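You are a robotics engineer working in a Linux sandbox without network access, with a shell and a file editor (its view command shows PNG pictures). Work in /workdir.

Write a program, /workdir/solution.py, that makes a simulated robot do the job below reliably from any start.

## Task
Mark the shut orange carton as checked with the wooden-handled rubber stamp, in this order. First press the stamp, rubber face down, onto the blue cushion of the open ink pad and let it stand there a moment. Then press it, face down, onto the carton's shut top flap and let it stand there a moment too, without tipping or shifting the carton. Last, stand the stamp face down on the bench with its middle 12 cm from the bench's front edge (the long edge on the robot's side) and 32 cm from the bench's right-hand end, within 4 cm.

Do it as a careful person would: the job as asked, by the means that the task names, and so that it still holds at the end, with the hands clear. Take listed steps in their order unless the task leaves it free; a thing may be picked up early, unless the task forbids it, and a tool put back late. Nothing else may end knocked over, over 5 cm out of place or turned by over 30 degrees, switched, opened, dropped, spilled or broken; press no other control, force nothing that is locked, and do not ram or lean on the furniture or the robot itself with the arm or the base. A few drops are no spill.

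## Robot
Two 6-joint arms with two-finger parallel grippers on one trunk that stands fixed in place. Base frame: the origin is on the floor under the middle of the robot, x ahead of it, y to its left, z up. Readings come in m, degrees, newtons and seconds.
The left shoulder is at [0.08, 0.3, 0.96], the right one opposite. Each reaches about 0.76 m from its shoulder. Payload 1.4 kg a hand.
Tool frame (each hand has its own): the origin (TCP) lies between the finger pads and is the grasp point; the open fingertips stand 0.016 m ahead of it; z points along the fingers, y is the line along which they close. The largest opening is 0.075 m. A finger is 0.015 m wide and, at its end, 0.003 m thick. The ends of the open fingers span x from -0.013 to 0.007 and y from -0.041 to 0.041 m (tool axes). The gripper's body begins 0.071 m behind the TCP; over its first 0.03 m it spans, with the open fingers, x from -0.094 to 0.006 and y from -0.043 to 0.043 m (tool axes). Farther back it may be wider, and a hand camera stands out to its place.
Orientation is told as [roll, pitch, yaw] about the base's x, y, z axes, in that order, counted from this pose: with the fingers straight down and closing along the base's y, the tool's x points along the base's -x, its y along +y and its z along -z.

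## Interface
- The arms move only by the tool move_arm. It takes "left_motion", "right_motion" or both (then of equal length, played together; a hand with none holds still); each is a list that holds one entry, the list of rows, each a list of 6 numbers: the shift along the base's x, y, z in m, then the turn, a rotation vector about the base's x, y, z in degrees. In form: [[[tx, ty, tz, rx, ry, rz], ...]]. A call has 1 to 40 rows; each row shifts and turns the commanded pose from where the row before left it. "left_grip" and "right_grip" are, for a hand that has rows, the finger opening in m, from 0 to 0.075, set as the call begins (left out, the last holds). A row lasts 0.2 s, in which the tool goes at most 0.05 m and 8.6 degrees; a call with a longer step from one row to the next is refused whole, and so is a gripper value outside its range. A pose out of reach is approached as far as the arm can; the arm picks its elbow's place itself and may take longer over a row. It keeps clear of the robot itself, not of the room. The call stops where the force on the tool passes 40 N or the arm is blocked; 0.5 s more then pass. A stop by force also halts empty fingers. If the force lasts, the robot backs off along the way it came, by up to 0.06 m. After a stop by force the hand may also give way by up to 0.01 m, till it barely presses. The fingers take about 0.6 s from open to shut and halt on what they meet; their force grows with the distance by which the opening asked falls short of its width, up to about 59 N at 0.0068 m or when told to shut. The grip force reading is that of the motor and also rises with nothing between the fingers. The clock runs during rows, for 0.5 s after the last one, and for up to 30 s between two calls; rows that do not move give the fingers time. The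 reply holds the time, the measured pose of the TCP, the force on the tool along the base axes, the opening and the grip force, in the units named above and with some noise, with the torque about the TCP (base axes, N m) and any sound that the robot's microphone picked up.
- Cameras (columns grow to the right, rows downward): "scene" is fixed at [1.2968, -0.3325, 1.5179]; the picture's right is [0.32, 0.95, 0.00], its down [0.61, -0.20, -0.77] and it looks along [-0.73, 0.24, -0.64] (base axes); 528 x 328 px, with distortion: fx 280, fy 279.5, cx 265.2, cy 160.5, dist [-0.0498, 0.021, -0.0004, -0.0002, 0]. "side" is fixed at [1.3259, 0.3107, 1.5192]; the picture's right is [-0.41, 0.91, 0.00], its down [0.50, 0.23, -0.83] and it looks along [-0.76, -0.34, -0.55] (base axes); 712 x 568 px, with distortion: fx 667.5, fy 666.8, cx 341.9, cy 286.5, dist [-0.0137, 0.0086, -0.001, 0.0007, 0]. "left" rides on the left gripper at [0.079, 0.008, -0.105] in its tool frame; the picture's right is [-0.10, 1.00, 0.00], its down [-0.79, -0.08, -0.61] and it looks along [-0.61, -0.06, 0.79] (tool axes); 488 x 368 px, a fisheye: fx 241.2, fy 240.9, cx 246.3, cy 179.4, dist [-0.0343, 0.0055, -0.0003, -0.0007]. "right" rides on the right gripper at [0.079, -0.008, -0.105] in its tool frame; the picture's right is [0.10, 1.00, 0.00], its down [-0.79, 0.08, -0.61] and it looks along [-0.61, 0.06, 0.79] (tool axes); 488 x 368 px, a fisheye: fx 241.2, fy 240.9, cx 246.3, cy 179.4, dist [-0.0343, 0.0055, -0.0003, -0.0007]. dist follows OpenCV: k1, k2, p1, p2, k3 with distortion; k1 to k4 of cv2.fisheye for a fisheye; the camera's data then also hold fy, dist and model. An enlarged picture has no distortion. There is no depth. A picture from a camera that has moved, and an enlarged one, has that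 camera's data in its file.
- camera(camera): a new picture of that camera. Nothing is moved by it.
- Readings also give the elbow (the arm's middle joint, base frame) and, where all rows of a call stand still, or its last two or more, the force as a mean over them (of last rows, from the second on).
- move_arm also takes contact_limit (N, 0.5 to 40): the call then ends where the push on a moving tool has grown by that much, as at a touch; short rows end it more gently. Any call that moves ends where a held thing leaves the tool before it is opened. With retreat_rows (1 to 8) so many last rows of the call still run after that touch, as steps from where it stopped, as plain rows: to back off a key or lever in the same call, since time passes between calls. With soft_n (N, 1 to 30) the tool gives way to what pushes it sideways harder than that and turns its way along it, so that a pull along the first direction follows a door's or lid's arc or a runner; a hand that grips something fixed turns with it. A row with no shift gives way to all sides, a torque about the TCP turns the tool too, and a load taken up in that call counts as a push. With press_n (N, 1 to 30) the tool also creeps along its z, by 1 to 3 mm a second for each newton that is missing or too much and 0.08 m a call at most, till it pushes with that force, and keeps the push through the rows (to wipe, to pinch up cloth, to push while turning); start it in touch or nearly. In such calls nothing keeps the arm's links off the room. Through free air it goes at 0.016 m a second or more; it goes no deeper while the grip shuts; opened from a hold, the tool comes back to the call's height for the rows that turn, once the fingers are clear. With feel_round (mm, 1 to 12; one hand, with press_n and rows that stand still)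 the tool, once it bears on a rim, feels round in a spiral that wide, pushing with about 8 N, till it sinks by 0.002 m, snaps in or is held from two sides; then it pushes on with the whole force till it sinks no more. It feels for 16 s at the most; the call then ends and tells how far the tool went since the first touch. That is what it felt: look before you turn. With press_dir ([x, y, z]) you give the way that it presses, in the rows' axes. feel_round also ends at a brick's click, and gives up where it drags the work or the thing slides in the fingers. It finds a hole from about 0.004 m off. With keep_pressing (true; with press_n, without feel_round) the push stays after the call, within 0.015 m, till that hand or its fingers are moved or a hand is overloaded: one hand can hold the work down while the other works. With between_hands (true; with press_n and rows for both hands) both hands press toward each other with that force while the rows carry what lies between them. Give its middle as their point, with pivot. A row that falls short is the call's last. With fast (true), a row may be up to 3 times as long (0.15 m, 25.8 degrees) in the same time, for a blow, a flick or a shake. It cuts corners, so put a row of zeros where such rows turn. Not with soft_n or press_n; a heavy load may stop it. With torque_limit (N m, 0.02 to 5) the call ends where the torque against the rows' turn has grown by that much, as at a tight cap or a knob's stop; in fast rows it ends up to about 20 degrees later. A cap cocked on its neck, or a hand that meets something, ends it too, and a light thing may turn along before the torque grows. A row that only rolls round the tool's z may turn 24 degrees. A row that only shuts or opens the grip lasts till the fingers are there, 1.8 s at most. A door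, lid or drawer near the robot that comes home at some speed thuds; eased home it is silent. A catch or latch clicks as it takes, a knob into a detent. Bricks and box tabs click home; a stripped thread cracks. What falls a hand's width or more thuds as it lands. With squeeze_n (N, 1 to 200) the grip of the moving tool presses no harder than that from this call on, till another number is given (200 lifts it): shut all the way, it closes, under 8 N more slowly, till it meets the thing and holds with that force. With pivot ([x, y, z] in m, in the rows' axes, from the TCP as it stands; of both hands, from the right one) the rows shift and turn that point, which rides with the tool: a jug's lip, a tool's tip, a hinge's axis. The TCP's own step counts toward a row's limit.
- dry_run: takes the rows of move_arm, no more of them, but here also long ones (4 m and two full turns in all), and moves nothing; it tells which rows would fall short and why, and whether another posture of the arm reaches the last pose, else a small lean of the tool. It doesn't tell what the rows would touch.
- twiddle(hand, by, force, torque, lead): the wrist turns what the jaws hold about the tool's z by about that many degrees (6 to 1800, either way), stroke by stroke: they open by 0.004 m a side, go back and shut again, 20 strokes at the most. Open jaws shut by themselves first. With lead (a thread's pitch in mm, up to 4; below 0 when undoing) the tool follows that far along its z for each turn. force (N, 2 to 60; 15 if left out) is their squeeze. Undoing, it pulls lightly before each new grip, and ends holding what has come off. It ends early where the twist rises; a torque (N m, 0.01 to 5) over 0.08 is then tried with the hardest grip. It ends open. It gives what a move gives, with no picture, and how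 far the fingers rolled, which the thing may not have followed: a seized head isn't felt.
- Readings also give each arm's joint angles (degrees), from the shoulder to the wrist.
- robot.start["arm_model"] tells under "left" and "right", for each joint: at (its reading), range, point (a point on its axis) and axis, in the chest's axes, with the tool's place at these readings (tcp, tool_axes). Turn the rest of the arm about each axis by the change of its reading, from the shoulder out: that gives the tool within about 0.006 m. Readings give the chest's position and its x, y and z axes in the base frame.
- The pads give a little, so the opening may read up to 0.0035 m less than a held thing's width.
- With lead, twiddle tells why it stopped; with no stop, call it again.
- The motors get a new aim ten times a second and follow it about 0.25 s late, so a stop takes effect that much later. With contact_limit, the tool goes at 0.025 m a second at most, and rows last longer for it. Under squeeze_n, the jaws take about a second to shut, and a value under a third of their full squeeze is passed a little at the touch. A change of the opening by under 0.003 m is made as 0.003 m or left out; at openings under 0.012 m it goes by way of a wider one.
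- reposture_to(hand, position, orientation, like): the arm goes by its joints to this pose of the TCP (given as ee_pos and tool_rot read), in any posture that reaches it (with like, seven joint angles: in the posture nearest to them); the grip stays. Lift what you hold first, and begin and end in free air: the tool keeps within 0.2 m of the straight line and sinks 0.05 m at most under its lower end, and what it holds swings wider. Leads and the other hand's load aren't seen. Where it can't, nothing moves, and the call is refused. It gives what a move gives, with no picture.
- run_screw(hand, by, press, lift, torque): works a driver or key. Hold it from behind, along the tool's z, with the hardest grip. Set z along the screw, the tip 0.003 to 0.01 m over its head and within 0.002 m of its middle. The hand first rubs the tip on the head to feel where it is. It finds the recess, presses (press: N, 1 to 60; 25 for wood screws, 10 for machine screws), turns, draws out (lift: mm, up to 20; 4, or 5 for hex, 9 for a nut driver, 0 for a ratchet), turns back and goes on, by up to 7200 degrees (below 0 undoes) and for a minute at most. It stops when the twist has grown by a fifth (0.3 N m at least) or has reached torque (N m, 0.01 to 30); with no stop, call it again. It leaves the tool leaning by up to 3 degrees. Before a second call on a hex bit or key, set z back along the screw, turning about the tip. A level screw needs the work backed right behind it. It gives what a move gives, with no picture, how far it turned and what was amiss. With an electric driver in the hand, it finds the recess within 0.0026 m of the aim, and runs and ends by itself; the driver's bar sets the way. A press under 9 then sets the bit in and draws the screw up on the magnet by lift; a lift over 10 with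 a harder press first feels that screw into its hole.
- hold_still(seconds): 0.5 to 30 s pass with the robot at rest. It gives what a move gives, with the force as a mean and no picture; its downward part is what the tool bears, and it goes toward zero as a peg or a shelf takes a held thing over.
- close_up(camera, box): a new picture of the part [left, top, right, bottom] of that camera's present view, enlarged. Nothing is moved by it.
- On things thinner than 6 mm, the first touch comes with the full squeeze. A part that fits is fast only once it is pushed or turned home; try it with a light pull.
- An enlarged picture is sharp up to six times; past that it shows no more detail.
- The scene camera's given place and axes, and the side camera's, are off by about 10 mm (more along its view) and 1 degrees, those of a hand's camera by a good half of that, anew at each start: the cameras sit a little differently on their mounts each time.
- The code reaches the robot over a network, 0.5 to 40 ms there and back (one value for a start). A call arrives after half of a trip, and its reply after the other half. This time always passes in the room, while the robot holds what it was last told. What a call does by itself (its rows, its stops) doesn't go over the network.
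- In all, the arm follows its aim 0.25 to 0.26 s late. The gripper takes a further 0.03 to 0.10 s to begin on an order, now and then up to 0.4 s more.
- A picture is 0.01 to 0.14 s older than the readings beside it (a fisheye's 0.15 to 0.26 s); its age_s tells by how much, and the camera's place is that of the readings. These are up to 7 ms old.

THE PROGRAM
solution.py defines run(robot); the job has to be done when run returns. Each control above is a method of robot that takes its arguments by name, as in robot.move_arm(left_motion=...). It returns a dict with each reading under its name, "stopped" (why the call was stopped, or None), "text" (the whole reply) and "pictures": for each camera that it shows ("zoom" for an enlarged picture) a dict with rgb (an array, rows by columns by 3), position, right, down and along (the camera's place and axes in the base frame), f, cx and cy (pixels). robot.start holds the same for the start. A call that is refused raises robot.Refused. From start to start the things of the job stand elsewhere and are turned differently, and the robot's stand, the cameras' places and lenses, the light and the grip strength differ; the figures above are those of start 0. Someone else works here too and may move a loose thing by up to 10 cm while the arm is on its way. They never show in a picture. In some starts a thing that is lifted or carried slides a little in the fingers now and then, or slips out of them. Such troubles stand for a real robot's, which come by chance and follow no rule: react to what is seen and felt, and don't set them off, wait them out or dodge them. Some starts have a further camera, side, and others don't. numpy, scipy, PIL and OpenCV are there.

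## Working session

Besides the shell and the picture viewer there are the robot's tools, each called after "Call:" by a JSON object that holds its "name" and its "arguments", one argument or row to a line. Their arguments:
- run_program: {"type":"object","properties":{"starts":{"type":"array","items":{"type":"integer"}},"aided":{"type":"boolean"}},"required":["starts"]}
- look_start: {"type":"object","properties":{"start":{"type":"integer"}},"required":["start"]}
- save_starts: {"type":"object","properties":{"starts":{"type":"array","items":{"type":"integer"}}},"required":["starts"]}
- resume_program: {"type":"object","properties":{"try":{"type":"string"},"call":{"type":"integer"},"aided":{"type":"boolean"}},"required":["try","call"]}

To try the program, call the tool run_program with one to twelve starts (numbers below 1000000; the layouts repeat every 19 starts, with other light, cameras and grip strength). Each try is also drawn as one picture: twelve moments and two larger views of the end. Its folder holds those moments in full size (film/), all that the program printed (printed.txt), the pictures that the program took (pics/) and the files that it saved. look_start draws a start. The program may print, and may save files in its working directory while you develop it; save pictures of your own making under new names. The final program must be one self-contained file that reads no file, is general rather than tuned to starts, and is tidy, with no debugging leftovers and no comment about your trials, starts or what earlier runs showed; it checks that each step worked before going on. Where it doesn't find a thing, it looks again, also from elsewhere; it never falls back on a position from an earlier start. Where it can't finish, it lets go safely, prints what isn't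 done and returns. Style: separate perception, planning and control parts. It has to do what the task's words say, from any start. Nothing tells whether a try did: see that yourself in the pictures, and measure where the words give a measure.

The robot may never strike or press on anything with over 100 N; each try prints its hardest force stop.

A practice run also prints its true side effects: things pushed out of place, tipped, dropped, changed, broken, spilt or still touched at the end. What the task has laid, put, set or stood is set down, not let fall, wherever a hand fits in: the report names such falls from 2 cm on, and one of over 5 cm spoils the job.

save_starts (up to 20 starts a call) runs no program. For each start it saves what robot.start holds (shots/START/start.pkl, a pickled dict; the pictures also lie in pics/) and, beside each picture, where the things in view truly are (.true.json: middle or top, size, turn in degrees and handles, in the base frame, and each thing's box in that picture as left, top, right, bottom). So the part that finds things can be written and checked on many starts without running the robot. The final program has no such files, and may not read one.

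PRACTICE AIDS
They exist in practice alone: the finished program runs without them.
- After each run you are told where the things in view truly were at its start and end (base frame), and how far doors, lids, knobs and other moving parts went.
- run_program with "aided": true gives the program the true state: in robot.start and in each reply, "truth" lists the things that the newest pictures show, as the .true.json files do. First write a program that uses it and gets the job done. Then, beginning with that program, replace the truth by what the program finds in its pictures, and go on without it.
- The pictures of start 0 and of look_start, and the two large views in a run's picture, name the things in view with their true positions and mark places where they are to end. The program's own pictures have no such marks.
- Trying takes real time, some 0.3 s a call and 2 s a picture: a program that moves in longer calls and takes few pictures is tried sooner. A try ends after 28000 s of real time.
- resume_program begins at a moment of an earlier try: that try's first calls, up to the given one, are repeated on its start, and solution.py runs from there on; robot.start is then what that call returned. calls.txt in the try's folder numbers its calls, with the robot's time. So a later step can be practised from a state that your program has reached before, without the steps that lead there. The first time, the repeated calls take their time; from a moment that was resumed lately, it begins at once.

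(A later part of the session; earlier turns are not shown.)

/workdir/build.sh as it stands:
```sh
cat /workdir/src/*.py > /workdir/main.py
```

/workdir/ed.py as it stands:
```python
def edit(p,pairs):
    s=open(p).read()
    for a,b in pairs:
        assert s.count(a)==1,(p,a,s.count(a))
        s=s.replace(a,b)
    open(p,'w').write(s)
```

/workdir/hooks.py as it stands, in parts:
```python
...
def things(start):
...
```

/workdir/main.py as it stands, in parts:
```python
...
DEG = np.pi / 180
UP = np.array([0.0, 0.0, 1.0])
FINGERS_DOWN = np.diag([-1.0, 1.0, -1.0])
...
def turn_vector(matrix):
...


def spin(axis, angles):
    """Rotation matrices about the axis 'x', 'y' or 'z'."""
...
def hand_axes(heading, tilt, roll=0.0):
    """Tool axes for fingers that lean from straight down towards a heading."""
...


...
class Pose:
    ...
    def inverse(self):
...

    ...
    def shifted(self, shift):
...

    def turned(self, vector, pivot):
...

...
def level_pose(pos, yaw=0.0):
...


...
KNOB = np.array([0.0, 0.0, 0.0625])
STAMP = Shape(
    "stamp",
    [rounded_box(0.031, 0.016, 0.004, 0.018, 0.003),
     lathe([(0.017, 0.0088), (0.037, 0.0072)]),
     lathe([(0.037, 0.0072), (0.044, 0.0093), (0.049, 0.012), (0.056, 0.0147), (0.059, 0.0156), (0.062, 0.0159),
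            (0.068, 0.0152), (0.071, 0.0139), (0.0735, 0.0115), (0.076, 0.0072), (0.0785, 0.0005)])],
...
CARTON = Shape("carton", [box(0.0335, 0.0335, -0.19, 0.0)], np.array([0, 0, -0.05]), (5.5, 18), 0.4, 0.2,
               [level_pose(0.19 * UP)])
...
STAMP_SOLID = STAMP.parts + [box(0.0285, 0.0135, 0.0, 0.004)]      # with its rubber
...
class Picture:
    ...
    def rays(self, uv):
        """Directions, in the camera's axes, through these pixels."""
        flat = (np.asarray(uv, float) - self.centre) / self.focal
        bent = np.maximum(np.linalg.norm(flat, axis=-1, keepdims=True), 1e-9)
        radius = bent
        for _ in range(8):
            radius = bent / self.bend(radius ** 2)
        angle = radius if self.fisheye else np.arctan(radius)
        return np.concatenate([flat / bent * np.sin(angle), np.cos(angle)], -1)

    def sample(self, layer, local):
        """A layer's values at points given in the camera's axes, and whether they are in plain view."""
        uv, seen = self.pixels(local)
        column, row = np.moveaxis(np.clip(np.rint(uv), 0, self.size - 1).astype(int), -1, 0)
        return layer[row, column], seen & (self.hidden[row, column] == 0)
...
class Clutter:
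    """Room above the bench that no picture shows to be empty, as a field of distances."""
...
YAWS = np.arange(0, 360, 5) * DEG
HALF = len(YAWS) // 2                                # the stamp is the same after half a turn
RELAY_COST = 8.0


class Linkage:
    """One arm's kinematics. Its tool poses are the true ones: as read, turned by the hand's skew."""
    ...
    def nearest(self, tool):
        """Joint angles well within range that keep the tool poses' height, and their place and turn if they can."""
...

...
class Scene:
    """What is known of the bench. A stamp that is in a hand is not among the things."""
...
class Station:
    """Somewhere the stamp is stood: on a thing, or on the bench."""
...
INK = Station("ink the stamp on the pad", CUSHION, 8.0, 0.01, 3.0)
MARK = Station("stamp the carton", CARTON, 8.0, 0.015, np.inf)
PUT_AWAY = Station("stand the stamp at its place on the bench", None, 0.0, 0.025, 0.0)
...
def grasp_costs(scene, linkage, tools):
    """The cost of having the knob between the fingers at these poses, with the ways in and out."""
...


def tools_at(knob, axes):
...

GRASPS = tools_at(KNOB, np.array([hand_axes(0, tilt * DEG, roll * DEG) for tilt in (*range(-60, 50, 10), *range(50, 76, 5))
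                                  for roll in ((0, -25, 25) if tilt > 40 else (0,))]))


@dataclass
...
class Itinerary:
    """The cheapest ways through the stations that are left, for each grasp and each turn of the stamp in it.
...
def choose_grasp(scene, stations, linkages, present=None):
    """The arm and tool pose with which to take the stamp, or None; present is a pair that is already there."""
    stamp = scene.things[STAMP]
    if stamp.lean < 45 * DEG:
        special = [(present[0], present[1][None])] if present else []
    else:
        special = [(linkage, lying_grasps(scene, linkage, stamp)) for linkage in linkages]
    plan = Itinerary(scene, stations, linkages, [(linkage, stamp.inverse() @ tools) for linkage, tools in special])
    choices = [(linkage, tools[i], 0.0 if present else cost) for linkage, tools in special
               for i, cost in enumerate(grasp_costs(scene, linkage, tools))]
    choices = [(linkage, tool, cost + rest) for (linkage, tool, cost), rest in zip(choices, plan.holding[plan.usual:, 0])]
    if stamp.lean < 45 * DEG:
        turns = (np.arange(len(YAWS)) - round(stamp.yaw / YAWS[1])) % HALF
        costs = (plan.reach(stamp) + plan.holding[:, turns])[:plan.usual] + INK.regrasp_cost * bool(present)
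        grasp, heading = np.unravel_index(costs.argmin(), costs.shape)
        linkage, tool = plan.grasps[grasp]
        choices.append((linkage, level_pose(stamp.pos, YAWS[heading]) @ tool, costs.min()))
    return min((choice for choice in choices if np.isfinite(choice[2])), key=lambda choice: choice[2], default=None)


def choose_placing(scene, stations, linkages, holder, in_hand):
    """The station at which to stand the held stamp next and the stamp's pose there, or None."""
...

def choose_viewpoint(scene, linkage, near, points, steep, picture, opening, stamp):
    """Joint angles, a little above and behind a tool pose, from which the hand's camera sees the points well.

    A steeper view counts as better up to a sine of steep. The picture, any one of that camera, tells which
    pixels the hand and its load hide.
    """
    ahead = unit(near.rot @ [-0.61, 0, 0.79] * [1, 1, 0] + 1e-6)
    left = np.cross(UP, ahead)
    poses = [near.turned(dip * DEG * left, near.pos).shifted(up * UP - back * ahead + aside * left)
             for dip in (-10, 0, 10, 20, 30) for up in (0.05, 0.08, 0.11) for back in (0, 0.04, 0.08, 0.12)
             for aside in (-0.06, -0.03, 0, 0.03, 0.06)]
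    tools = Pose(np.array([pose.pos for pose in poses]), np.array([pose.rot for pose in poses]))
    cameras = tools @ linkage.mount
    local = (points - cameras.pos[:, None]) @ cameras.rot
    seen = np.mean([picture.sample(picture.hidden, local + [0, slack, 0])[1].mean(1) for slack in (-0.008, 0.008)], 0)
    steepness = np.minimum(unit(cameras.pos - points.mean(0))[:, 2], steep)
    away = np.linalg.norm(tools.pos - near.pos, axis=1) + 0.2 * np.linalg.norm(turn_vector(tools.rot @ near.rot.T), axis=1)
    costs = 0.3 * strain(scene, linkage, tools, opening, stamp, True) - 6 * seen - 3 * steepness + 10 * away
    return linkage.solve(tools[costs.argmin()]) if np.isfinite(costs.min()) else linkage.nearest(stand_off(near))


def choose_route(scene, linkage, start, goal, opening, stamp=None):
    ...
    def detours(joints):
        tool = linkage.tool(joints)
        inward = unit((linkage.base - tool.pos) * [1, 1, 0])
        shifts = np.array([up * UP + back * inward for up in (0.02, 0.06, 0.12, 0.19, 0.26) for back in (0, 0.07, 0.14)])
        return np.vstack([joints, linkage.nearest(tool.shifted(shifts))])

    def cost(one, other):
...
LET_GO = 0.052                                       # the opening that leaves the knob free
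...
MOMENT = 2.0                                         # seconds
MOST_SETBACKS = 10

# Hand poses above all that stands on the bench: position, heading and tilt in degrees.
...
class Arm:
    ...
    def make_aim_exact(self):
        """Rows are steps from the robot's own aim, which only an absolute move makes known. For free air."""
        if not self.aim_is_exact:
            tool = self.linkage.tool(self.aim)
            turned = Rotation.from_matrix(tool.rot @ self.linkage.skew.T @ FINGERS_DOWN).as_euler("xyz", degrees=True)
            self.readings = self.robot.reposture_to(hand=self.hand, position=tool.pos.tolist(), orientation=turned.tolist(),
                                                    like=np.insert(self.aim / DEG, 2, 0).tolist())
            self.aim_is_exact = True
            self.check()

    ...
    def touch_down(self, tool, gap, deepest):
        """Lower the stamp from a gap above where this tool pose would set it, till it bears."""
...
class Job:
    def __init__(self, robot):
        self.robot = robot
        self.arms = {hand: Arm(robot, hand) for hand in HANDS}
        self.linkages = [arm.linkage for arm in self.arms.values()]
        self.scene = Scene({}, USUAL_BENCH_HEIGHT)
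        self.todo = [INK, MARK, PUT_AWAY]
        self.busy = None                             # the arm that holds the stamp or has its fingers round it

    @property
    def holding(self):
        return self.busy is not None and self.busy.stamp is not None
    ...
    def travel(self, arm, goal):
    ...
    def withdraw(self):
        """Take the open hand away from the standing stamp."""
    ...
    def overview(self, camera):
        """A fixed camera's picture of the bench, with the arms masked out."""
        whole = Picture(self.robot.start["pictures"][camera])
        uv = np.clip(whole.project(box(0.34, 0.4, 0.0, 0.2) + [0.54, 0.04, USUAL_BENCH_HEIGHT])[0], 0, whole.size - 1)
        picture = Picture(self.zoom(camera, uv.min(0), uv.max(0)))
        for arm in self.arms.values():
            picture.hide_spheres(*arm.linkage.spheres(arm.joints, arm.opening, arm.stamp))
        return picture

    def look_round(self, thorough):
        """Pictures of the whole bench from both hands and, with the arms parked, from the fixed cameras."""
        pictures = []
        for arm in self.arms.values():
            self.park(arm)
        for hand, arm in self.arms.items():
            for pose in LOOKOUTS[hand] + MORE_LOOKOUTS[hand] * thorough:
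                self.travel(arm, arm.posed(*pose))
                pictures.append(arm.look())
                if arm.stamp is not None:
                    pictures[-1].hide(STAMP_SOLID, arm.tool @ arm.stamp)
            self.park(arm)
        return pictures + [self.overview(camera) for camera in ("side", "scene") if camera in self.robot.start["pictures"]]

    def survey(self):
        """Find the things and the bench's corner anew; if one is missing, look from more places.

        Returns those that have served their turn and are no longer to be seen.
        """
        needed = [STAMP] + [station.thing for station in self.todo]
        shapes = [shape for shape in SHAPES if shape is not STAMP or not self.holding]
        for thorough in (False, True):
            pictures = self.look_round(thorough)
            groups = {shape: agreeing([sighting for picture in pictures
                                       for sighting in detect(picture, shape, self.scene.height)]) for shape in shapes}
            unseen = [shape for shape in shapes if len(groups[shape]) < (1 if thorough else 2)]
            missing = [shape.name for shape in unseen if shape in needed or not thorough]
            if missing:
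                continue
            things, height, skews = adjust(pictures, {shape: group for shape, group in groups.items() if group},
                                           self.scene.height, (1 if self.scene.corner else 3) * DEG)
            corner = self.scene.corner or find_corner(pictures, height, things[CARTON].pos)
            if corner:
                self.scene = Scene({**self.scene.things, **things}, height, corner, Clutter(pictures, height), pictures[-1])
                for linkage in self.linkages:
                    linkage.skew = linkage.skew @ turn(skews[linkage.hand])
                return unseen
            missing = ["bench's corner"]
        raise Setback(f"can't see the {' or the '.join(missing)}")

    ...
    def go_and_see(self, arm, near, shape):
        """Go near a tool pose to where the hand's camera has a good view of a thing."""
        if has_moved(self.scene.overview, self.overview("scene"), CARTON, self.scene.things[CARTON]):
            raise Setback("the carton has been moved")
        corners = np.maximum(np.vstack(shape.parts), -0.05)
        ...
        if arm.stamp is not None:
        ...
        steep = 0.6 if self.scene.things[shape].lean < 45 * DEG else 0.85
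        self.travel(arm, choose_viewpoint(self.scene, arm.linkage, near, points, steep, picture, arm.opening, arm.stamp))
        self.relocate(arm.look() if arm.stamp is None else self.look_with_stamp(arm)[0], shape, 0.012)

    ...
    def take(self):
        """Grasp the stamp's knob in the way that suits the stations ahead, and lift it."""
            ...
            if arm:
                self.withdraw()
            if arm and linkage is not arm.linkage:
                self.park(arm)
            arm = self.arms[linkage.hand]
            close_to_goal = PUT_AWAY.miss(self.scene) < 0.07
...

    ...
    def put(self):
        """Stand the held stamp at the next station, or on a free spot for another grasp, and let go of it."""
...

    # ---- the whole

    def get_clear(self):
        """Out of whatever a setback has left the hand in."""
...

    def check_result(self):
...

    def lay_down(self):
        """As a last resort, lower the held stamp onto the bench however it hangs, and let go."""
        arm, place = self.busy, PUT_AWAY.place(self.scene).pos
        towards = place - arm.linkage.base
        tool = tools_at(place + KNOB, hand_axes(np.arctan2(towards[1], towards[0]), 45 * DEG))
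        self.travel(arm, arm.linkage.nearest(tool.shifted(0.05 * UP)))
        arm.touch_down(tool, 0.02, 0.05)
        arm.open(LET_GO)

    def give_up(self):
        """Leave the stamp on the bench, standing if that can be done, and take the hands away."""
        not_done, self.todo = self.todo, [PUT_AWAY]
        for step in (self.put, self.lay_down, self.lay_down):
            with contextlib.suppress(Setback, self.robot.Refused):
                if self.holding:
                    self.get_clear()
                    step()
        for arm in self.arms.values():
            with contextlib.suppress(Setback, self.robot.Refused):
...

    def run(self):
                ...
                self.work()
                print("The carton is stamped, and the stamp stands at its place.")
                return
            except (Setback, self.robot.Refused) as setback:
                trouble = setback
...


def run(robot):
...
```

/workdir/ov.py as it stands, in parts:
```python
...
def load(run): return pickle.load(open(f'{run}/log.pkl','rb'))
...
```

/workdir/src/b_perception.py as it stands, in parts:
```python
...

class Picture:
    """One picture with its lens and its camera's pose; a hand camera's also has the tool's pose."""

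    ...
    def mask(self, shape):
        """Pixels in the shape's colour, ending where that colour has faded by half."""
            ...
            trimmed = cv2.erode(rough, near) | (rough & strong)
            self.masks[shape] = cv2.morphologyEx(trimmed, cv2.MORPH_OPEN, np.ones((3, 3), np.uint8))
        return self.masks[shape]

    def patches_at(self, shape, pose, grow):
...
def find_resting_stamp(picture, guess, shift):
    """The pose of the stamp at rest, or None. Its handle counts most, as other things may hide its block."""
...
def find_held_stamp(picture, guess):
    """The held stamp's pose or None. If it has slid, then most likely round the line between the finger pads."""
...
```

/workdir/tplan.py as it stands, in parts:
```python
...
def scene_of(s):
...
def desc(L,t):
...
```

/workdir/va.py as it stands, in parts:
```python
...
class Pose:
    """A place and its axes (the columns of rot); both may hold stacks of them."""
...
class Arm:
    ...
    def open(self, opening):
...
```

View /workdir/v/a.png

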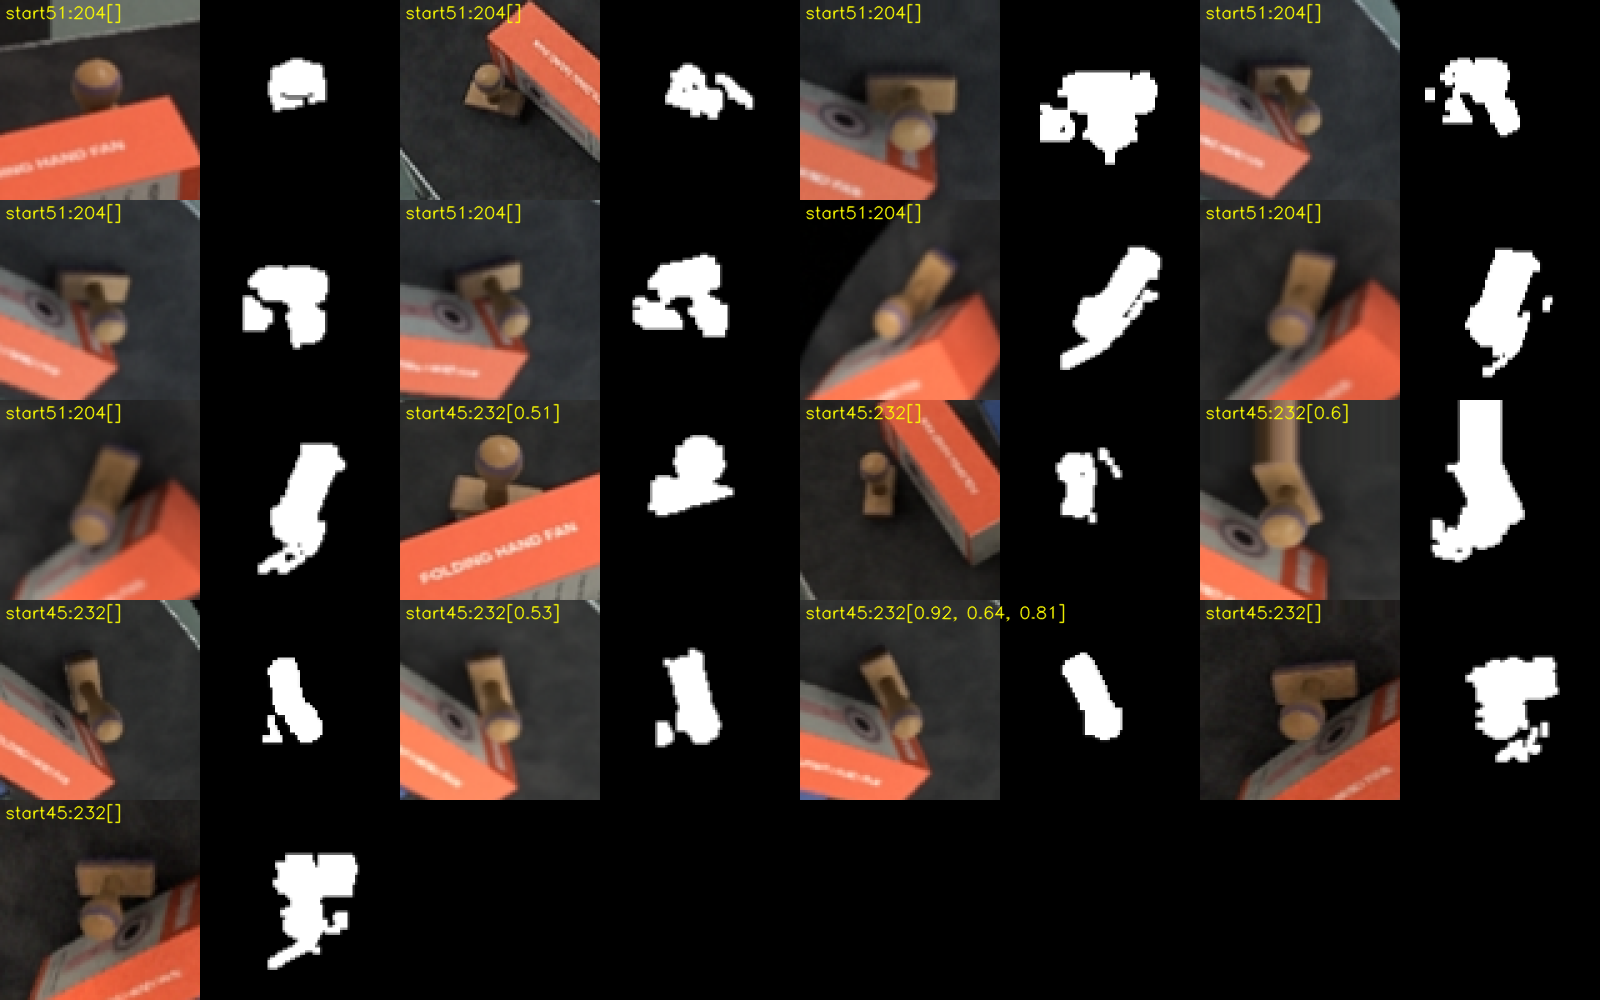

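```bash
cd /workdir && python - <<'E'
from ed import edit
edit('src/b_perception.py',[
('''            self.masks[shape] = cv2.morphologyEx(trimmed, cv2.MORPH_OPEN, np.ones((3, 3), np.uint8))
        return self.masks[shape]
''','''            mask = cv2.morphologyEx(trimmed, cv2.MORPH_OPEN, np.ones((3, 3), np.uint8))
            self.masks[shape] = self.with_stains(mask, trimmed) if shape is STAMP else mask
        return self.masks[shape]

    def with_stains(self, wood, thin_wood):
        """Wood together with the inked wood next to it, which runs from pink to violet as the carton's label does."""
        hue, saturation, _ = cv2.split(self.hsv)
        pink = ((hue > 300) | (hue < 25)) & (saturation < 0.42)
        violet = (hue > 229) & (hue <= 300) & (saturation < 0.7)
        carton = cv2.erode(cv2.dilate(self.mask(CARTON), np.ones((35, 35), np.uint8)), np.ones((29, 29), np.uint8))
        stained = (pink | violet) & (saturation > 0.13) & (carton == 0)
        return ndimage.binary_dilation(wood, np.ones((3, 3)), 12, stained | (thin_wood > 0)).astype(np.uint8)
''')])
E
sh build.sh; OMP_NUM_THREADS=1 python tset.py main > v/vc.txt; paste v/base.txt <(cut -d' ' -f3- v/vb.txt) <(cut -d' ' -f3- v/vc.txt) | awk -F'\t' '$2!=$3'; cat ttrack.py; cat tsnap.py
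```

```text
011_15:109 t0 lean 0 n 6/6 sc 0.76 err 16	lean 0 n 6/6 sc 0.72 err 3	lean 0 n 4/6 sc 0.72 err 19
011_2:156 t0 lean 0 n 4/6 sc 0.76 err 19	lean 0 n 6/6 sc 0.79 err 7	lean 0 n 6/6 sc 0.76 err 10
012_4:161 t0 lean 0 n 5/6 sc 0.70 err 13	lean 0 n 6/6 sc 0.66 err 6	lean 0 n 6/6 sc 0.64 err 14
013_22:22 t0 lean 0 n 6/6 sc 0.91 err 20	lean 0 n 6/6 sc 0.91 err 20	lean 0 n 6/6 sc 0.92 err 19
013_22:107 t0 lean 0 n 5/6 sc 0.77 err 27	lean 0 n 5/6 sc 0.74 err 2	lean 0 n 5/6 sc 0.67 err 3
013_24:22 t0 lean 0 n 6/6 sc 0.98 err 5	lean 0 n 6/6 sc 0.92 err 3	lean 0 n 6/6 sc 0.79 err 19
013_24:124 t0 lean 0 n 5/6 sc 0.75 err 32	lean 0 n 5/6 sc 0.81 err 19	lean 0 n 5/6 sc 0.73 err 24
013_25:22 t0 lean 0 n 6/6 sc 0.92 err 11	lean 0 n 6/6 sc 0.91 err 11	lean 0 n 6/6 sc 0.92 err 8
013_25:120 t0 lean 0 n 4/6 sc 0.69 err 26	lean 0 n 6/6 sc 0.82 err 16	lean 0 n 6/6 sc 0.79 err 7
013_28:22 t0 lean 0 n 5/6 sc 0.95 err 24	lean 0 n 5/6 sc 0.94 err 24	lean 0 n 6/6 sc 0.86 err 7
013_28:139 t0 lean 0 n 5/6 sc 0.72 err 38	lean 0 n 6/6 sc 0.78 err 13	lean 0 n 6/6 sc 0.74 err 2
013_30:22 t0 lean 0 n 6/6 sc 0.94 err 14	lean 0 n 6/6 sc 0.94 err 12	lean 0 n 6/6 sc 0.84 err 12
013_30:110 t0 lean 0 n 4/6 sc 0.75 err 22	lean 0 n 5/6 sc 0.81 err 19	lean 0 n 5/6 sc 0.72 err 9
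013_31:22 t0 lean 0 n 6/6 sc 0.93 err 18	lean 0 n 6/6 sc 0.87 err 12	lean 0 n 5/6 sc 0.77 err 8
013_31:110 t0 lean 0 n 5/6 sc 0.74 err 45	lean 0 n 6/6 sc 0.72 err 4	lean 0 n 5/6 sc 0.69 err 4
014_41:115 t0 lean 0 n 4/6 sc 0.76 err 17	lean 0 n 6/6 sc 0.77 err 6	lean 0 n 6/6 sc 0.72 err 3
014_45:136 t89 lean 108 n 4/10 sc 0.62 err 19	lean 90 n 7/10 sc 0.77 err 13	lean 90 n 8/10 sc 0.72 err 3
014_45:171 t89 lean 90 n 5/10 sc 0.61 err 51	lean 90 n 7/10 sc 0.74 err 16	lean 90 n 8/10 sc 0.70 err 7
014_45:232 t0 lean 0 n 9/10 sc 0.75 err 25	lean 0 n 2/10 sc 0.76 err 9	lean 0 n 6/10 sc 0.68 err 8
014_48:109 t0 lean 0 n 6/6 sc 0.72 err 18	lean 0 n 6/6 sc 0.76 err 7	lean 0 n 5/6 sc 0.74 err 5
014_51:204 t0 lean 0 n 8/10 sc 0.74 err 36	NONE	lean 0 n 4/10 sc 0.64 err 9
014_51:267 t0 lean 0 n 8/10 sc 0.71 err 33	lean 0 n 3/10 sc 0.74 err 9	lean 0 n 2/10 sc 0.74 err 13
014_54:107 t0 lean 0 n 5/6 sc 0.71 err 29	lean 0 n 6/6 sc 0.83 err 22	lean 0 n 6/6 sc 0.78 err 14
014_55:43 t0 lean 0 n 6/6 sc 0.98 err 24	lean 0 n 6/6 sc 0.98 err 24	lean 0 n 6/6 sc 0.97 err 24
014_57:111 t0 lean 0 n 5/6 sc 0.75 err 40	lean 0 n 6/6 sc 0.80 err 5	lean 0 n 6/6 sc 0.73 err 2
016_45:22 t0 lean 0 n 6/6 sc 0.98 err 20	lean 0 n 6/6 sc 0.98 err 20	lean 0 n 6/6 sc 0.94 err 16
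016_45:118 t0 lean 0 n 6/6 sc 0.76 err 34	lean 0 n 6/6 sc 0.77 err 9	lean 0 n 6/6 sc 0.73 err 5
016_55:22 t0 lean 0 n 6/6 sc 0.97 err 30	lean 0 n 6/6 sc 0.97 err 30	lean 0 n 6/6 sc 0.97 err 28
016_55:112 t0 lean 0 n 6/6 sc 0.77 err 23	lean 0 n 6/6 sc 0.70 err 6	lean 0 n 6/6 sc 0.71 err 2
016_56:22 t0 lean 0 n 6/6 sc 0.97 err 21	lean 0 n 6/6 sc 0.97 err 21	lean 0 n 6/6 sc 0.97 err 17
016_56:137 t0 lean 0 n 6/6 sc 0.71 err 20	lean 0 n 6/6 sc 0.74 err 12	lean 0 n 6/6 sc 0.69 err 8
017_12:97 t0 lean 0 n 6/6 sc 0.76 err 40	lean 0 n 6/6 sc 0.87 err 7	lean 0 n 6/6 sc 0.80 err 5
017_12:171 t0 lean 0 n 6/6 sc 0.69 err 35	lean 0 n 6/6 sc 0.73 err 8	lean 0 n 6/6 sc 0.70 err 11
017_3:54 t89 lean 90 n 6/6 sc 0.95 err 9	lean 90 n 6/6 sc 0.95 err 9	lean 90 n 6/6 sc 0.89 err 7
017_3:118 t0 lean 0 n 5/10 sc 0.64 err 47	lean 0 n 6/10 sc 0.86 err 5	lean 0 n 5/10 sc 0.79 err 14
017_3:217 t0 lean 0 n 6/6 sc 0.72 err 15	lean 0 n 5/6 sc 0.86 err 8	lean 0 n 6/6 sc 0.73 err 11
017_7:54 t89 lean 90 n 6/6 sc 0.90 err 14	lean 90 n 6/6 sc 0.86 err 10	lean 90 n 6/6 sc 0.70 err 8
017_7:176 t0 lean 0 n 5/6 sc 0.75 err 35	lean 0 n 6/6 sc 0.77 err 9	lean 0 n 6/6 sc 0.71 err 1
017_9:101 t108 lean 108 n 1/10 sc 0.70 err 60	lean 108 n 7/10 sc 0.83 err 25	lean 108 n 6/10 sc 0.78 err 8
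017_9:133 t108 lean 108 n 2/10 sc 0.61 err 38	lean 108 n 7/10 sc 0.82 err 28	lean 108 n 6/10 sc 0.75 err 11
017_9:165 t108 lean 108 n 2/10 sc 0.76 err 30	lean 108 n 8/10 sc 0.82 err 7	lean 108 n 7/10 sc 0.75 err 11
018_9:101 t108 lean 108 n 1/10 sc 0.70 err 60	lean 108 n 7/10 sc 0.83 err 25	lean 108 n 6/10 sc 0.78 err 8
018_9:137 t108 lean 108 n 1/10 sc 0.63 err 62	lean 108 n 7/10 sc 0.82 err 27	lean 108 n 6/10 sc 0.74 err 15
019_10:74 t89 lean 90 n 2/6 sc 0.51 err 41	lean 90 n 5/6 sc 0.83 err 19	lean 90 n 5/6 sc 0.76 err 24
019_10:92 t89 lean 90 n 3/6 sc 0.55 err 39	lean 90 n 6/6 sc 0.80 err 7	lean 90 n 6/6 sc 0.72 err 16
019_10:201 t0 lean 0 n 5/6 sc 0.73 err 35	lean 0 n 5/6 sc 0.81 err 13	lean 0 n 5/6 sc 0.67 err 9
019_13:55 t96 lean 90 n 3/6 sc 0.65 err 27	lean 90 n 3/6 sc 0.68 err 38	lean 90 n 2/6 sc 0.58 err 8
019_13:221 t0 lean 0 n 6/6 sc 0.71 err 31	lean 0 n 5/6 sc 0.75 err 11	lean 0 n 5/6 sc 0.71 err 5
019_16:94 t108 lean 108 n 2/10 sc 0.57 err 76	lean 108 n 8/10 sc 0.73 err 6	lean 108 n 7/10 sc 0.70 err 11
019_16:147 t108 lean 108 n 2/10 sc 0.61 err 20	lean 108 n 7/10 sc 0.74 err 7	lean 108 n 8/10 sc 0.71 err 6
019_16:196 t108 lean 0 n 1/10 sc 0.64 err 70	lean 108 n 7/10 sc 0.78 err 8	lean 108 n 7/10 sc 0.74 err 13
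019_16:232 t108 lean 0 n 1/10 sc 0.60 err 70	lean 108 n 7/10 sc 0.76 err 12	lean 108 n 8/10 sc 0.74 err 9
019_16:268 t108 lean 0 n 1/10 sc 0.61 err 71	lean 108 n 8/10 sc 0.73 err 1	lean 108 n 7/10 sc 0.75 err 6
019_16:304 t108 lean 0 n 1/10 sc 0.63 err 69	lean 108 n 7/10 sc 0.76 err 9	lean 108 n 8/10 sc 0.71 err 7
019_16:340 t108 lean 0 n 1/10 sc 0.54 err 66	lean 108 n 7/10 sc 0.70 err 3	lean 108 n 7/10 sc 0.72 err 4
019_16:391 t108 lean 0 n 1/10 sc 0.61 err 69	lean 108 n 7/10 sc 0.76 err 1	lean 108 n 7/10 sc 0.72 err 6
019_3:54 t89 lean 90 n 6/6 sc 0.94 err 7	lean 90 n 6/6 sc 0.94 err 7	lean 90 n 6/6 sc 0.89 err 6
019_3:161 t0 lean 0 n 6/6 sc 0.70 err 12	lean 0 n 6/6 sc 0.81 err 6	lean 0 n 5/6 sc 0.73 err 6
021_100:209 t0 lean 0 n 5/6 sc 0.74 err 39	lean 0 n 6/6 sc 0.84 err 7	lean 0 n 5/6 sc 0.79 err 4
import sys,time,numpy as np,cv2, main as m
from ov import load,pic_of
np.set_printoptions(precision=1,suppress=True,linewidth=190)
rng=np.random.default_rng(0); A=np.array
for run in sys.argv[1:]:
    D=load(run); done=set()
    for k in D['marks']:
        if k['shape']!='stamp' or k['n'] in done or k['n']>110: continue
        done.add(k['n']); P=pic_of(D,k); g=m.Pose(*k['guess']); held=D['log'][k['n']-2][2]['left_gripper_width']<.04
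        if not held: continue
        t0=time.time(); r=m.track_stamp(P,g,A([3,3,6])*m.DEG,[.008]*3); dt=time.time()-t0; sc=m.track_stamp.score
        if r is None: print(k['n'],'NONE',sc); continue
        out=[]; R=P.tool.rot
        for tu,sh in (([2,5,2],[.002,.001,.002]),([4,15,4],[.004,.001,.004])):
            o=''
            for i in range(6):
                g2=r.turned(R@(rng.normal(size=3)*tu*m.DEG),r.place(m.KNOB)).shifted(R@(rng.normal(size=3)*sh))
                q=m.track_stamp(P,g2,A([4,4,4])*m.DEG,[.004,.002,.004],R); w=''
                if q is None or m.track_stamp.score<.6: q=m.track_stamp(P,g2,A([7,22,7])*m.DEG,[.006,.002,.006],R); w='w'
                if q is None: o+=' NONE'
                else: o+=' %s%.0f/%.0f(%.2f)'%(w,1000*np.linalg.norm(q.pos-r.pos),np.linalg.norm(m.turn_vector(q.rot@r.rot.T))/m.DEG,m.track_stamp.score)
            out.append(o)
        print(k['n'],int(held),'sc %.2f %.2fs'%(sc,dt),' |'.join(out))
import sys,time,numpy as np,cv2, main as m
from ov import load,pic_of
from grid import grid
np.set_printoptions(precision=1,suppress=True,linewidth=190)
def truth_at(D,n,name,key):
    T=D['log'][n-1][2].get('truth') or []; T=T.get('things',[]) if isinstance(T,dict) else T
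    for t in T:
        if t['name']==name and key in t: return t
def draw(P,pose):
    im=cv2.resize(P.rgb[:,:,::-1],None,fx=3,fy=3,interpolation=cv2.INTER_CUBIC); pts,n=m.stamp_contour(P,pose); uv=P.project(pose.place(pts))[0]
    off,cl=m.nearest_edges(P,uv,n,1.5)
    for p,o,c in zip(uv,off,cl): cv2.circle(im,tuple(np.rint(3*p+1).astype(int)),1,(0,255,0) if c>.5 and abs(o)<1 else (0,0,255),-1)
    c=3*P.project(pose.place([0,0,.04]))[0]; x0=int(np.clip(c[0]-230,0,1000)); y0=int(np.clip(c[1]-230,0,600)); return im[y0:y0+460,x0:x0+460]
if __name__=='__main__':
  ims=[];lab=[]
  for run in sys.argv[1:]:
    D=load(run); done=set(); last=None
    for k in D['marks']:
        if k['shape']!='stamp' or k['n'] in done or k['n']>110: continue
        done.add(k['n']); P=pic_of(D,k); g=m.Pose(*k['guess']); held=D['log'][k['n']-2][2]['left_gripper_width']<.04
        if held and last is not None: g=P.tool@last
        t0=time.time(); r,sc=m.snap_stamp(P,g,.005,3*m.DEG,6*m.DEG); dt=time.time()-t0
        last=P.tool.inverse()@r if held else None
        t=truth_at(D,k['n'],'rubber stamp','centre')
        print(k['n'],held,'sc %.2f'%sc,'err',1000*(r.place([0,0,.039])-t['centre']),'yaw %.1f'%((r.yaw/m.DEG-t['yaw']+90)%180-90),'lean %.1f'%(r.lean/m.DEG),t['tilt'],'knob',1000*P.tool.local(r.place(m.KNOB)),'face',1000*P.tool.local(r.pos),'%.2f'%dt)
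        ims.append(draw(P,r)); lab.append(str(k['n']))
  grid(ims[:24],'v/a.png',6,330,lab[:24])
```

```bash
cd /workdir && python - <<'E'
from ed import edit
edit('src/b_perception.py',[
('''            mask = cv2.morphologyEx(trimmed, cv2.MORPH_OPEN, np.ones((3, 3), np.uint8))
            self.masks[shape] = self.with_stains(mask, trimmed) if shape is STAMP else mask
''','''            self.masks[shape] = without_specks(self.with_stains(trimmed) if shape is STAMP else trimmed)
'''),
('def with_stains(self, wood, thin_wood):','def with_stains(self, wood):'),
('ndimage.binary_dilation(wood, np.ones((3, 3)), 12, stained | (thin_wood > 0)).astype(np.uint8)','ndimage.binary_dilation(without_specks(wood), np.ones((3, 3)), 12, stained | (wood > 0)).astype(np.uint8)'),
('''class Picture:
''','''def without_specks(mask):
    return cv2.morphologyEx(mask, cv2.MORPH_OPEN, np.ones((3, 3), np.uint8))


class Picture:
''')])
E
sh build.sh; OMP_NUM_THREADS=1 python tset.py main > v/vc.txt; paste v/base.txt <(cut -d' ' -f3- v/vb.txt) <(cut -d' ' -f3- v/vc.txt) | awk -F'\t' '$2!=$3'
cat > tmarks.py <<'E'
"""redo the logged close-range stamp fits with two versions"""
import sys,glob,importlib,pickle,numpy as np,cv2
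from multiprocessing import Pool
cv2.setNumThreads(1)
MS=[importlib.import_module(n) for n in sys.argv[1].split(',')]
def one(run):
    D=pickle.load(open(run+'/log.pkl','rb')); out=[]
    for k in D['marks']:
        if k['shape']!='stamp': continue
        res=[]
        for m in MS:
            data=list(D['log'][k['n']-1][2]['pictures'].values())[0]; P=m.Picture(data,m.Pose(*k['cam']),'left',m.Pose(*k['tool']))
            P.hidden=np.unpackbits(k['hidden'])[:P.hidden.size].reshape(P.hidden.shape); g=m.Pose(*k['guess'])
            r=m.find_held_stamp(P,g) if k['args']==('held',) else m.find_resting_stamp(P,g,k['args'][0]); res.append(r)
        a,b=res
        if (a is None)!=(b is None): out.append(f"{k['n']}:{'lost' if a else 'gained'}")
        elif a and np.linalg.norm(a.pos-b.pos)>.002: out.append(f"{k['n']}:{1000*np.linalg.norm(a.pos-b.pos):.0f}")
    return run[5:]+f" {len(D['marks'])} "+' '.join(out)
if __name__=='__main__':
    with Pool(2) as p: print('\n'.join(p.map(one,sys.argv[2:],1)))
E
OMP_NUM_THREADS=1 python tmarks.py good_v1,main runs/016_* runs/019_* runs/021_*
```

```text
012_4:161 t0 lean 0 n 5/6 sc 0.70 err 13	lean 0 n 6/6 sc 0.66 err 6	lean 0 n 6/6 sc 0.66 err 7
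013_22:107 t0 lean 0 n 5/6 sc 0.77 err 27	lean 0 n 5/6 sc 0.74 err 2	lean 0 n 6/6 sc 0.70 err 4
013_28:139 t0 lean 0 n 5/6 sc 0.72 err 38	lean 0 n 6/6 sc 0.78 err 13	lean 0 n 6/6 sc 0.78 err 14
014_45:136 t89 lean 108 n 4/10 sc 0.62 err 19	lean 90 n 7/10 sc 0.77 err 13	lean 90 n 7/10 sc 0.78 err 13
014_45:171 t89 lean 90 n 5/10 sc 0.61 err 51	lean 90 n 7/10 sc 0.74 err 16	lean 90 n 7/10 sc 0.75 err 16
014_45:232 t0 lean 0 n 9/10 sc 0.75 err 25	lean 0 n 2/10 sc 0.76 err 9	lean 0 n 5/10 sc 0.81 err 31
014_51:204 t0 lean 0 n 8/10 sc 0.74 err 36	NONE	lean 0 n 5/10 sc 0.78 err 9
014_51:267 t0 lean 0 n 8/10 sc 0.71 err 33	lean 0 n 3/10 sc 0.74 err 9	lean 0 n 3/10 sc 0.84 err 9
014_57:111 t0 lean 0 n 5/6 sc 0.75 err 40	lean 0 n 6/6 sc 0.80 err 5	lean 0 n 6/6 sc 0.79 err 4
017_12:171 t0 lean 0 n 6/6 sc 0.69 err 35	lean 0 n 6/6 sc 0.73 err 8	lean 0 n 6/6 sc 0.72 err 8
019_13:55 t96 lean 90 n 3/6 sc 0.65 err 27	lean 90 n 3/6 sc 0.68 err 38	lean 90 n 2/6 sc 0.70 err 31
016_start45 18 
016_start55 18 
016_start56 24 
019_start10 31 108:lost
019_start13 44 80:gained 83:lost 138:4
019_start16 24 343:5
019_start3 27 73:8
021_start100 36 
```

```bash
cd /workdir && python - <<'E'
from ed import edit
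edit('src/c_planning.py',[
('MARK = Station("stamp the carton", CARTON, 8.0, 0.015, np.inf)','MARK = Station("stamp the carton", CARTON, 8.0, 0.015, 12.0)'),
('RELAY_COST = 8.0\n','RELAY_COST, LAYING_COST = 8.0, 40.0                  # of standing or of laying the stamp down for a new grasp\n'),
('''GRASPS = tools_at(KNOB, np.array([hand_axes(0, tilt * DEG, roll * DEG) for tilt in (*range(-60, 50, 10), *range(50, 76, 5))
                                  for roll in ((0, -25, 25) if tilt > 40 else (0,))]))
''','''GRASPS = tools_at(KNOB, np.array([hand_axes(0, tilt * DEG, roll * DEG)
                                  for tilt in (*range(-60, 50, 10), *range(50, 76, 5))
                                  for roll in ((0, -25, 25) if tilt > 40 else (0,))]))
'''),
('''    plan = Itinerary(scene, stations, linkages, [(linkage, stamp.inverse() @ tools) for linkage, tools in special])
    choices = [(linkage, tools[i], 0.0 if present else cost) for linkage, tools in special
               for i, cost in enumerate(grasp_costs(scene, linkage, tools))]
    choices = [(linkage, tool, cost + rest) for (linkage, tool, cost), rest in zip(choices, plan.holding[plan.usual:, 0])]
''','''    plan = Itinerary(scene, stations, linkages, [(linkage, stamp.inverse() @ tools) for linkage, tools in special])
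    rests = iter(np.minimum(plan.holding[plan.usual:, 0], np.inf if present else LAYING_COST))
    choices = [(linkage, tools[i], (0.0 if present else cost) + next(rests)) for linkage, tools in special
               for i, cost in enumerate(grasp_costs(scene, linkage, tools))]
'''),
('''def choose_viewpoint(''','''def choose_laying(scene, linkage, in_hand):
    """The tool pose that sets the held stamp on its last place as nearly upright as the grasp allows."""
    tools = tools_at(np.zeros(3), (spin("z", YAWS) @ GRASPS.rot[:, None]).reshape(-1, 3, 3))
    stamps = tools @ in_hand
    lowest = stamps.place(np.vstack(STAMP_SOLID))[..., 2].min(-1)
    tools = tools.shifted(PUT_AWAY.place(scene).pos - np.outer(lowest, UP))
    return tools[np.argmin(grasp_costs(scene, linkage, tools) - 30 * stamps.rot[:, 2, 2])]


def choose_viewpoint('''),
('''    away = np.linalg.norm(tools.pos - near.pos, axis=1) + 0.2 * np.linalg.norm(turn_vector(tools.rot @ near.rot.T), axis=1)
''','''    turned = np.linalg.norm(turn_vector(tools.rot @ near.rot.T), axis=1)
    away = np.linalg.norm(tools.pos - near.pos, axis=1) + 0.2 * turned
'''),
('''        shifts = np.array([up * UP + back * inward for up in (0.02, 0.06, 0.12, 0.19, 0.26) for back in (0, 0.07, 0.14)])
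        return np.vstack([joints, linkage.nearest(tool.shifted(shifts))])
''','''        shifts = [up * UP + back * inward for up in (0.02, 0.06, 0.12, 0.19, 0.26) for back in (0, 0.07, 0.14)]
        return np.vstack([joints, linkage.nearest(tool.shifted(np.array(shifts)))])
'''),
])
edit('src/d_control.py',[
('MOST_SETBACKS = 10\n','MOST_SETBACKS, MOST_ROUNDS = 10, 9\n'),
('''            turned = Rotation.from_matrix(tool.rot @ self.linkage.skew.T @ FINGERS_DOWN).as_euler("xyz", degrees=True)
            self.readings = self.robot.reposture_to(hand=self.hand, position=tool.pos.tolist(), orientation=turned.tolist(),
                                                    like=np.insert(self.aim / DEG, 2, 0).tolist())
''','''            turned = Rotation.from_matrix(tool.rot @ self.linkage.skew.T @ FINGERS_DOWN).as_euler("xyz", degrees=True)
            self.readings = self.robot.reposture_to(
                hand=self.hand, position=tool.pos.tolist(), orientation=turned.tolist(),
                like=np.insert(self.aim / DEG, 2, 0).tolist())
'''),
('''        return pictures + [self.overview(camera) for camera in ("side", "scene") if camera in self.robot.start["pictures"]]
''','''        fixed = [camera for camera in ("side", "scene") if camera in self.robot.start["pictures"]]
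        return pictures + [self.overview(camera) for camera in fixed]
'''),
('''                self.scene = Scene({**self.scene.things, **things}, height, corner, Clutter(pictures, height), pictures[-1])
''','''                things = {**self.scene.things, **things}
                self.scene = Scene(things, height, corner, Clutter(pictures, height), pictures[-1])
'''),
('''        self.travel(arm, choose_viewpoint(self.scene, arm.linkage, near, points, steep, picture, arm.opening, arm.stamp))
''','''        viewpoint = choose_viewpoint(self.scene, arm.linkage, near, points, steep, picture, arm.opening, arm.stamp)
        self.travel(arm, viewpoint)
'''),
('''        self.withdraw()
        if CARTON in self.survey():
            print("Not as it should be: the carton is no longer seen standing.")
''','''        self.get_clear()
        self.carton_stands = CARTON not in self.survey()
'''),
('''        self.busy = None                             # the arm that holds the stamp or has its fingers round it
''','''        self.busy = None                             # the arm that holds the stamp or has its fingers round it
        self.carton_stands = True
        self.troubles = (Setback, robot.Refused, ValueError, cv2.error)      # the last two: a fit that broke down
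'''),
('''        for _ in range(8):
            if not self.holding:
                self.take()
            self.put()
            if not self.todo:
                self.check_result()
            if not self.todo:
                return
''','''        for _ in range(MOST_ROUNDS):
            if not self.todo:
                self.check_result()
            if not self.todo:
                return
            if not self.holding:
                self.take()
            self.put()
'''),
('''    def lay_down(self):
        """As a last resort, lower the held stamp onto the bench however it hangs, and let go."""
        arm, place = self.busy, PUT_AWAY.place(self.scene).pos
        towards = place - arm.linkage.base
        tool = tools_at(place + KNOB, hand_axes(np.arctan2(towards[1], towards[0]), 45 * DEG))
        self.travel(arm, arm.linkage.nearest(tool.shifted(0.05 * UP)))
        arm.touch_down(tool, 0.02, 0.05)
        arm.open(LET_GO)

''',''),
('''    # ---- the whole
''','''    def lay_down(self):
        """Lower a stamp that can't be stood up with this grasp onto the bench, and let go."""
        arm = self.busy
        tool = choose_laying(self.scene, arm.linkage, arm.stamp)
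        self.travel(arm, arm.linkage.nearest(tool.shifted(0.05 * UP)))
        arm.touch_down(tool, 0.015, 0.04)
        arm.open(LET_GO)

    # ---- the whole
'''),
('''        for step in (self.put, self.lay_down, self.lay_down):
            with contextlib.suppress(Setback, self.robot.Refused):''','''        for step in (self.put, self.lay_down, self.lay_down):
            with contextlib.suppress(*self.troubles):'''),
('''        for arm in self.arms.values():
            with contextlib.suppress(Setback, self.robot.Refused):''','''        for arm in self.arms.values():
            with contextlib.suppress(*self.troubles):'''),
('''                print("The carton is stamped, and the stamp stands at its place.")
                return
            except (Setback, self.robot.Refused) as setback:''','''                print("The carton is stamped, and the stamp stands at its place." if self.carton_stands else
                      "Not done: the stamp stands at its place, but the carton is no longer seen standing.")
                return
            except self.troubles as setback:'''),
])
E
sh build.sh; awk 'length>120' main.py; cat > t9c.py <<'E'
import main as m, pickle, numpy as np, sys
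from tplan import scene_of,desc
np.set_printoptions(precision=0,suppress=True,linewidth=160)
rng=np.random.default_rng(int(sys.argv[1]))
for i in range(16):
    s=int(rng.integers(19)); start=pickle.load(open(f'shots/{s}/start.pkl','rb')); Ls=[m.Linkage(start,h) for h in m.HANDS]
    try: sc=scene_of(s)
    except KeyError: continue
    a,b=sc.things[m.STAMP].pos,[sc.things[m.CUSHION].pos,sc.things[m.CARTON].pos][i%2]; p=a+(b-a)*rng.uniform(0,.7)+rng.normal(0,.03,3); p[2]=.76
    rest=m.STAMP.rests[2+(rng.random()<.3)]; yaw=rng.uniform(0,6.28)
    st=m.level_pose(p,yaw)@rest; sc.things[m.STAMP]=st
    todo=[m.INK,m.MARK,m.PUT_AWAY]
    r=m.choose_grasp(sc,todo,Ls)
    txt=f"{s} {100*p[:2]} lean {st.lean/m.DEG:.0f} handle {np.degrees(np.arctan2(st.rot[1,2],st.rot[0,2])):.0f} carton {100*sc.things[m.CARTON].pos[:2]}"
    if r is None: print(txt,'NONE'); continue
    L,t,c=r; ih=t.inverse()@sc.things.pop(m.STAMP); r=m.choose_placing(sc,todo,Ls,L,ih)
    if r is None:
        tl=m.choose_laying(sc,L,ih); print(txt,desc(L,t),round(c),'LAY',desc(L,tl),'lean',round((tl@ih).lean/m.DEG))
    else: print(txt,desc(L,t),round(c),r[0].task[:6])
E
(OMP_NUM_THREADS=1 python t9c.py 1 > v/p1.txt & OMP_NUM_THREADS=1 python t9c.py 2 > v/p2.txt; wait); cat v/p1.txt v/p2.txt
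```

```text
8 [53.  5.] lean 90 handle -152 carton [ 45. -21.] left tilt 30 yroll 0 q [  47.   55.   82.   35.  119. -108.] 10 ink th
9 [50. 12.] lean 90 handle 29 carton [ 55. -16.] NONE
8 [47.  5.] lean 108 handle 94 carton [ 45. -21.] left tilt 50 yroll 0 q [ 15.  37. 120. -13.  54. -38.] 19 set th
14 [48. -1.] lean 90 handle 171 carton [ 50. -16.] right tilt 40 yroll 0 q [-57.  49. 100.  20.  51. 108.] 11 ink th
5 [58.  5.] lean 90 handle -171 carton [ 50. -16.] left tilt 20 yroll 0 q [  39.   58.   70.   45.  109. -112.] 22 ink th
10 [49.  6.] lean 90 handle -68 carton [ 45. -16.] NONE
8 [49.  8.] lean 90 handle 94 carton [ 45. -21.] NONE
12 [52.  3.] lean 90 handle -21 carton [ 55. -16.] NONE
10 [52. 13.] lean 90 handle 80 carton [ 45. -16.] left tilt 40 yroll 0 q [-4. 64. 69. 51. 50. 85.] 8 ink th
15 [50. 19.] lean 90 handle 11 carton [ 50. -16.] left tilt 10 yroll 0 q [11. 64. 52. 56. 95. 32.] 44 LAY left tilt 65 yroll -23 q [ 29.  34. 129. -45.  62.  11.] lean 38
8 [51.  2.] lean 90 handle -128 carton [ 45. -21.] left tilt 30 yroll 0 q [ 44.  65.  52.  55. 119.  74.] 13 ink th
4 [39.  9.] lean 90 handle -152 carton [ 45. -16.] left tilt 40 yroll 0 q [ 64.  46. 106.  37. 129. -76.] 18 set th
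8 [52.  8.] lean 90 handle -67 carton [ 45. -21.] NONE
16 [46. -2.] lean 90 handle -26 carton [ 45. -16.] NONE
10 [48. 22.] lean 90 handle 47 carton [ 45. -16.] left tilt 20 yroll 0 q [   1.   57.   65.   65.   71. -113.] 27 set th
7 [50.  1.] lean 90 handle -158 carton [ 50. -16.] left tilt 50 yroll 0 q [ 49.  44. 105.  -6. 126.  38.] 15 ink th
15 [49. 13.] lean 90 handle -22 carton [ 50. -16.] NONE
4 [34. 15.] lean 108 handle 156 carton [ 45. -16.] left tilt 20 yroll 0 q [ 28.  10. 147.   3.  84. -16.] 45 LAY left tilt 60 yroll 0 q [21. 54. 90. 43. 30. 83.] lean 34
12 [55. 15.] lean 90 handle -23 carton [ 55. -16.] NONE
12 [53. 12.] lean 90 handle -117 carton [ 55. -16.] left tilt 30 yroll 0 q [ 34.  60.  61.  57. 120.  86.] 21 set th
4 [46.  2.] lean 90 handle 155 carton [ 45. -16.] right tilt 40 yroll 0 q [-62.  60.  77.  41.  50.  93.] 18 set th
8 [ 44. -11.] lean 90 handle -140 carton [ 45. -21.] NONE
4 [61.  1.] lean 90 handle 32 carton [ 45. -16.] NONE
8 [ 47. -12.] lean 90 handle 74 carton [ 45. -21.] left tilt 30 yroll 0 q [ 28.  71.  49.  53.  61. 104.] 9 ink th
5 [65.  3.] lean 90 handle 57 carton [ 50. -16.] NONE
17 [61. 14.] lean 108 handle -60 carton [ 45. -16.] NONE
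7 [46. 19.] lean 90 handle -180 carton [ 50. -16.] left tilt 40 yroll 0 q [ 18.  19. 147. -26.  89.  -1.] 14 ink th
1 [54.  7.] lean 108 handle -112 carton [ 50. -16.] right tilt 50 yroll 0 q [-31.  48. 100. -17. 103.  11.] 21 set th
18 [59. 15.] lean 108 handle 107 carton [ 45. -16.] left tilt 50 yroll 0 q [-7. 72. 58. 50. 40. 90.] 10 ink th
10 [46. 20.] lean 90 handle 25 carton [ 45. -16.] left tilt 0 yroll 0 q [ 8. 62. 56. 61. 90. 23.] 44 LAY left tilt 65 yroll 23 q [ 43.  27. 145. -57.  84. -28.] lean 29
4 [41. 11.] lean 108 handle 76 carton [ 45. -16.] left tilt 40 yroll 0 q [ -1.  41. 117.  18.  50.  96.] 16 ink th
0 [39.  5.] lean 90 handle -104 carton [ 45. -11.] right tilt 20 yroll 0 q [-41.  39.  99.  27. 104.  43.] 24 set th
```

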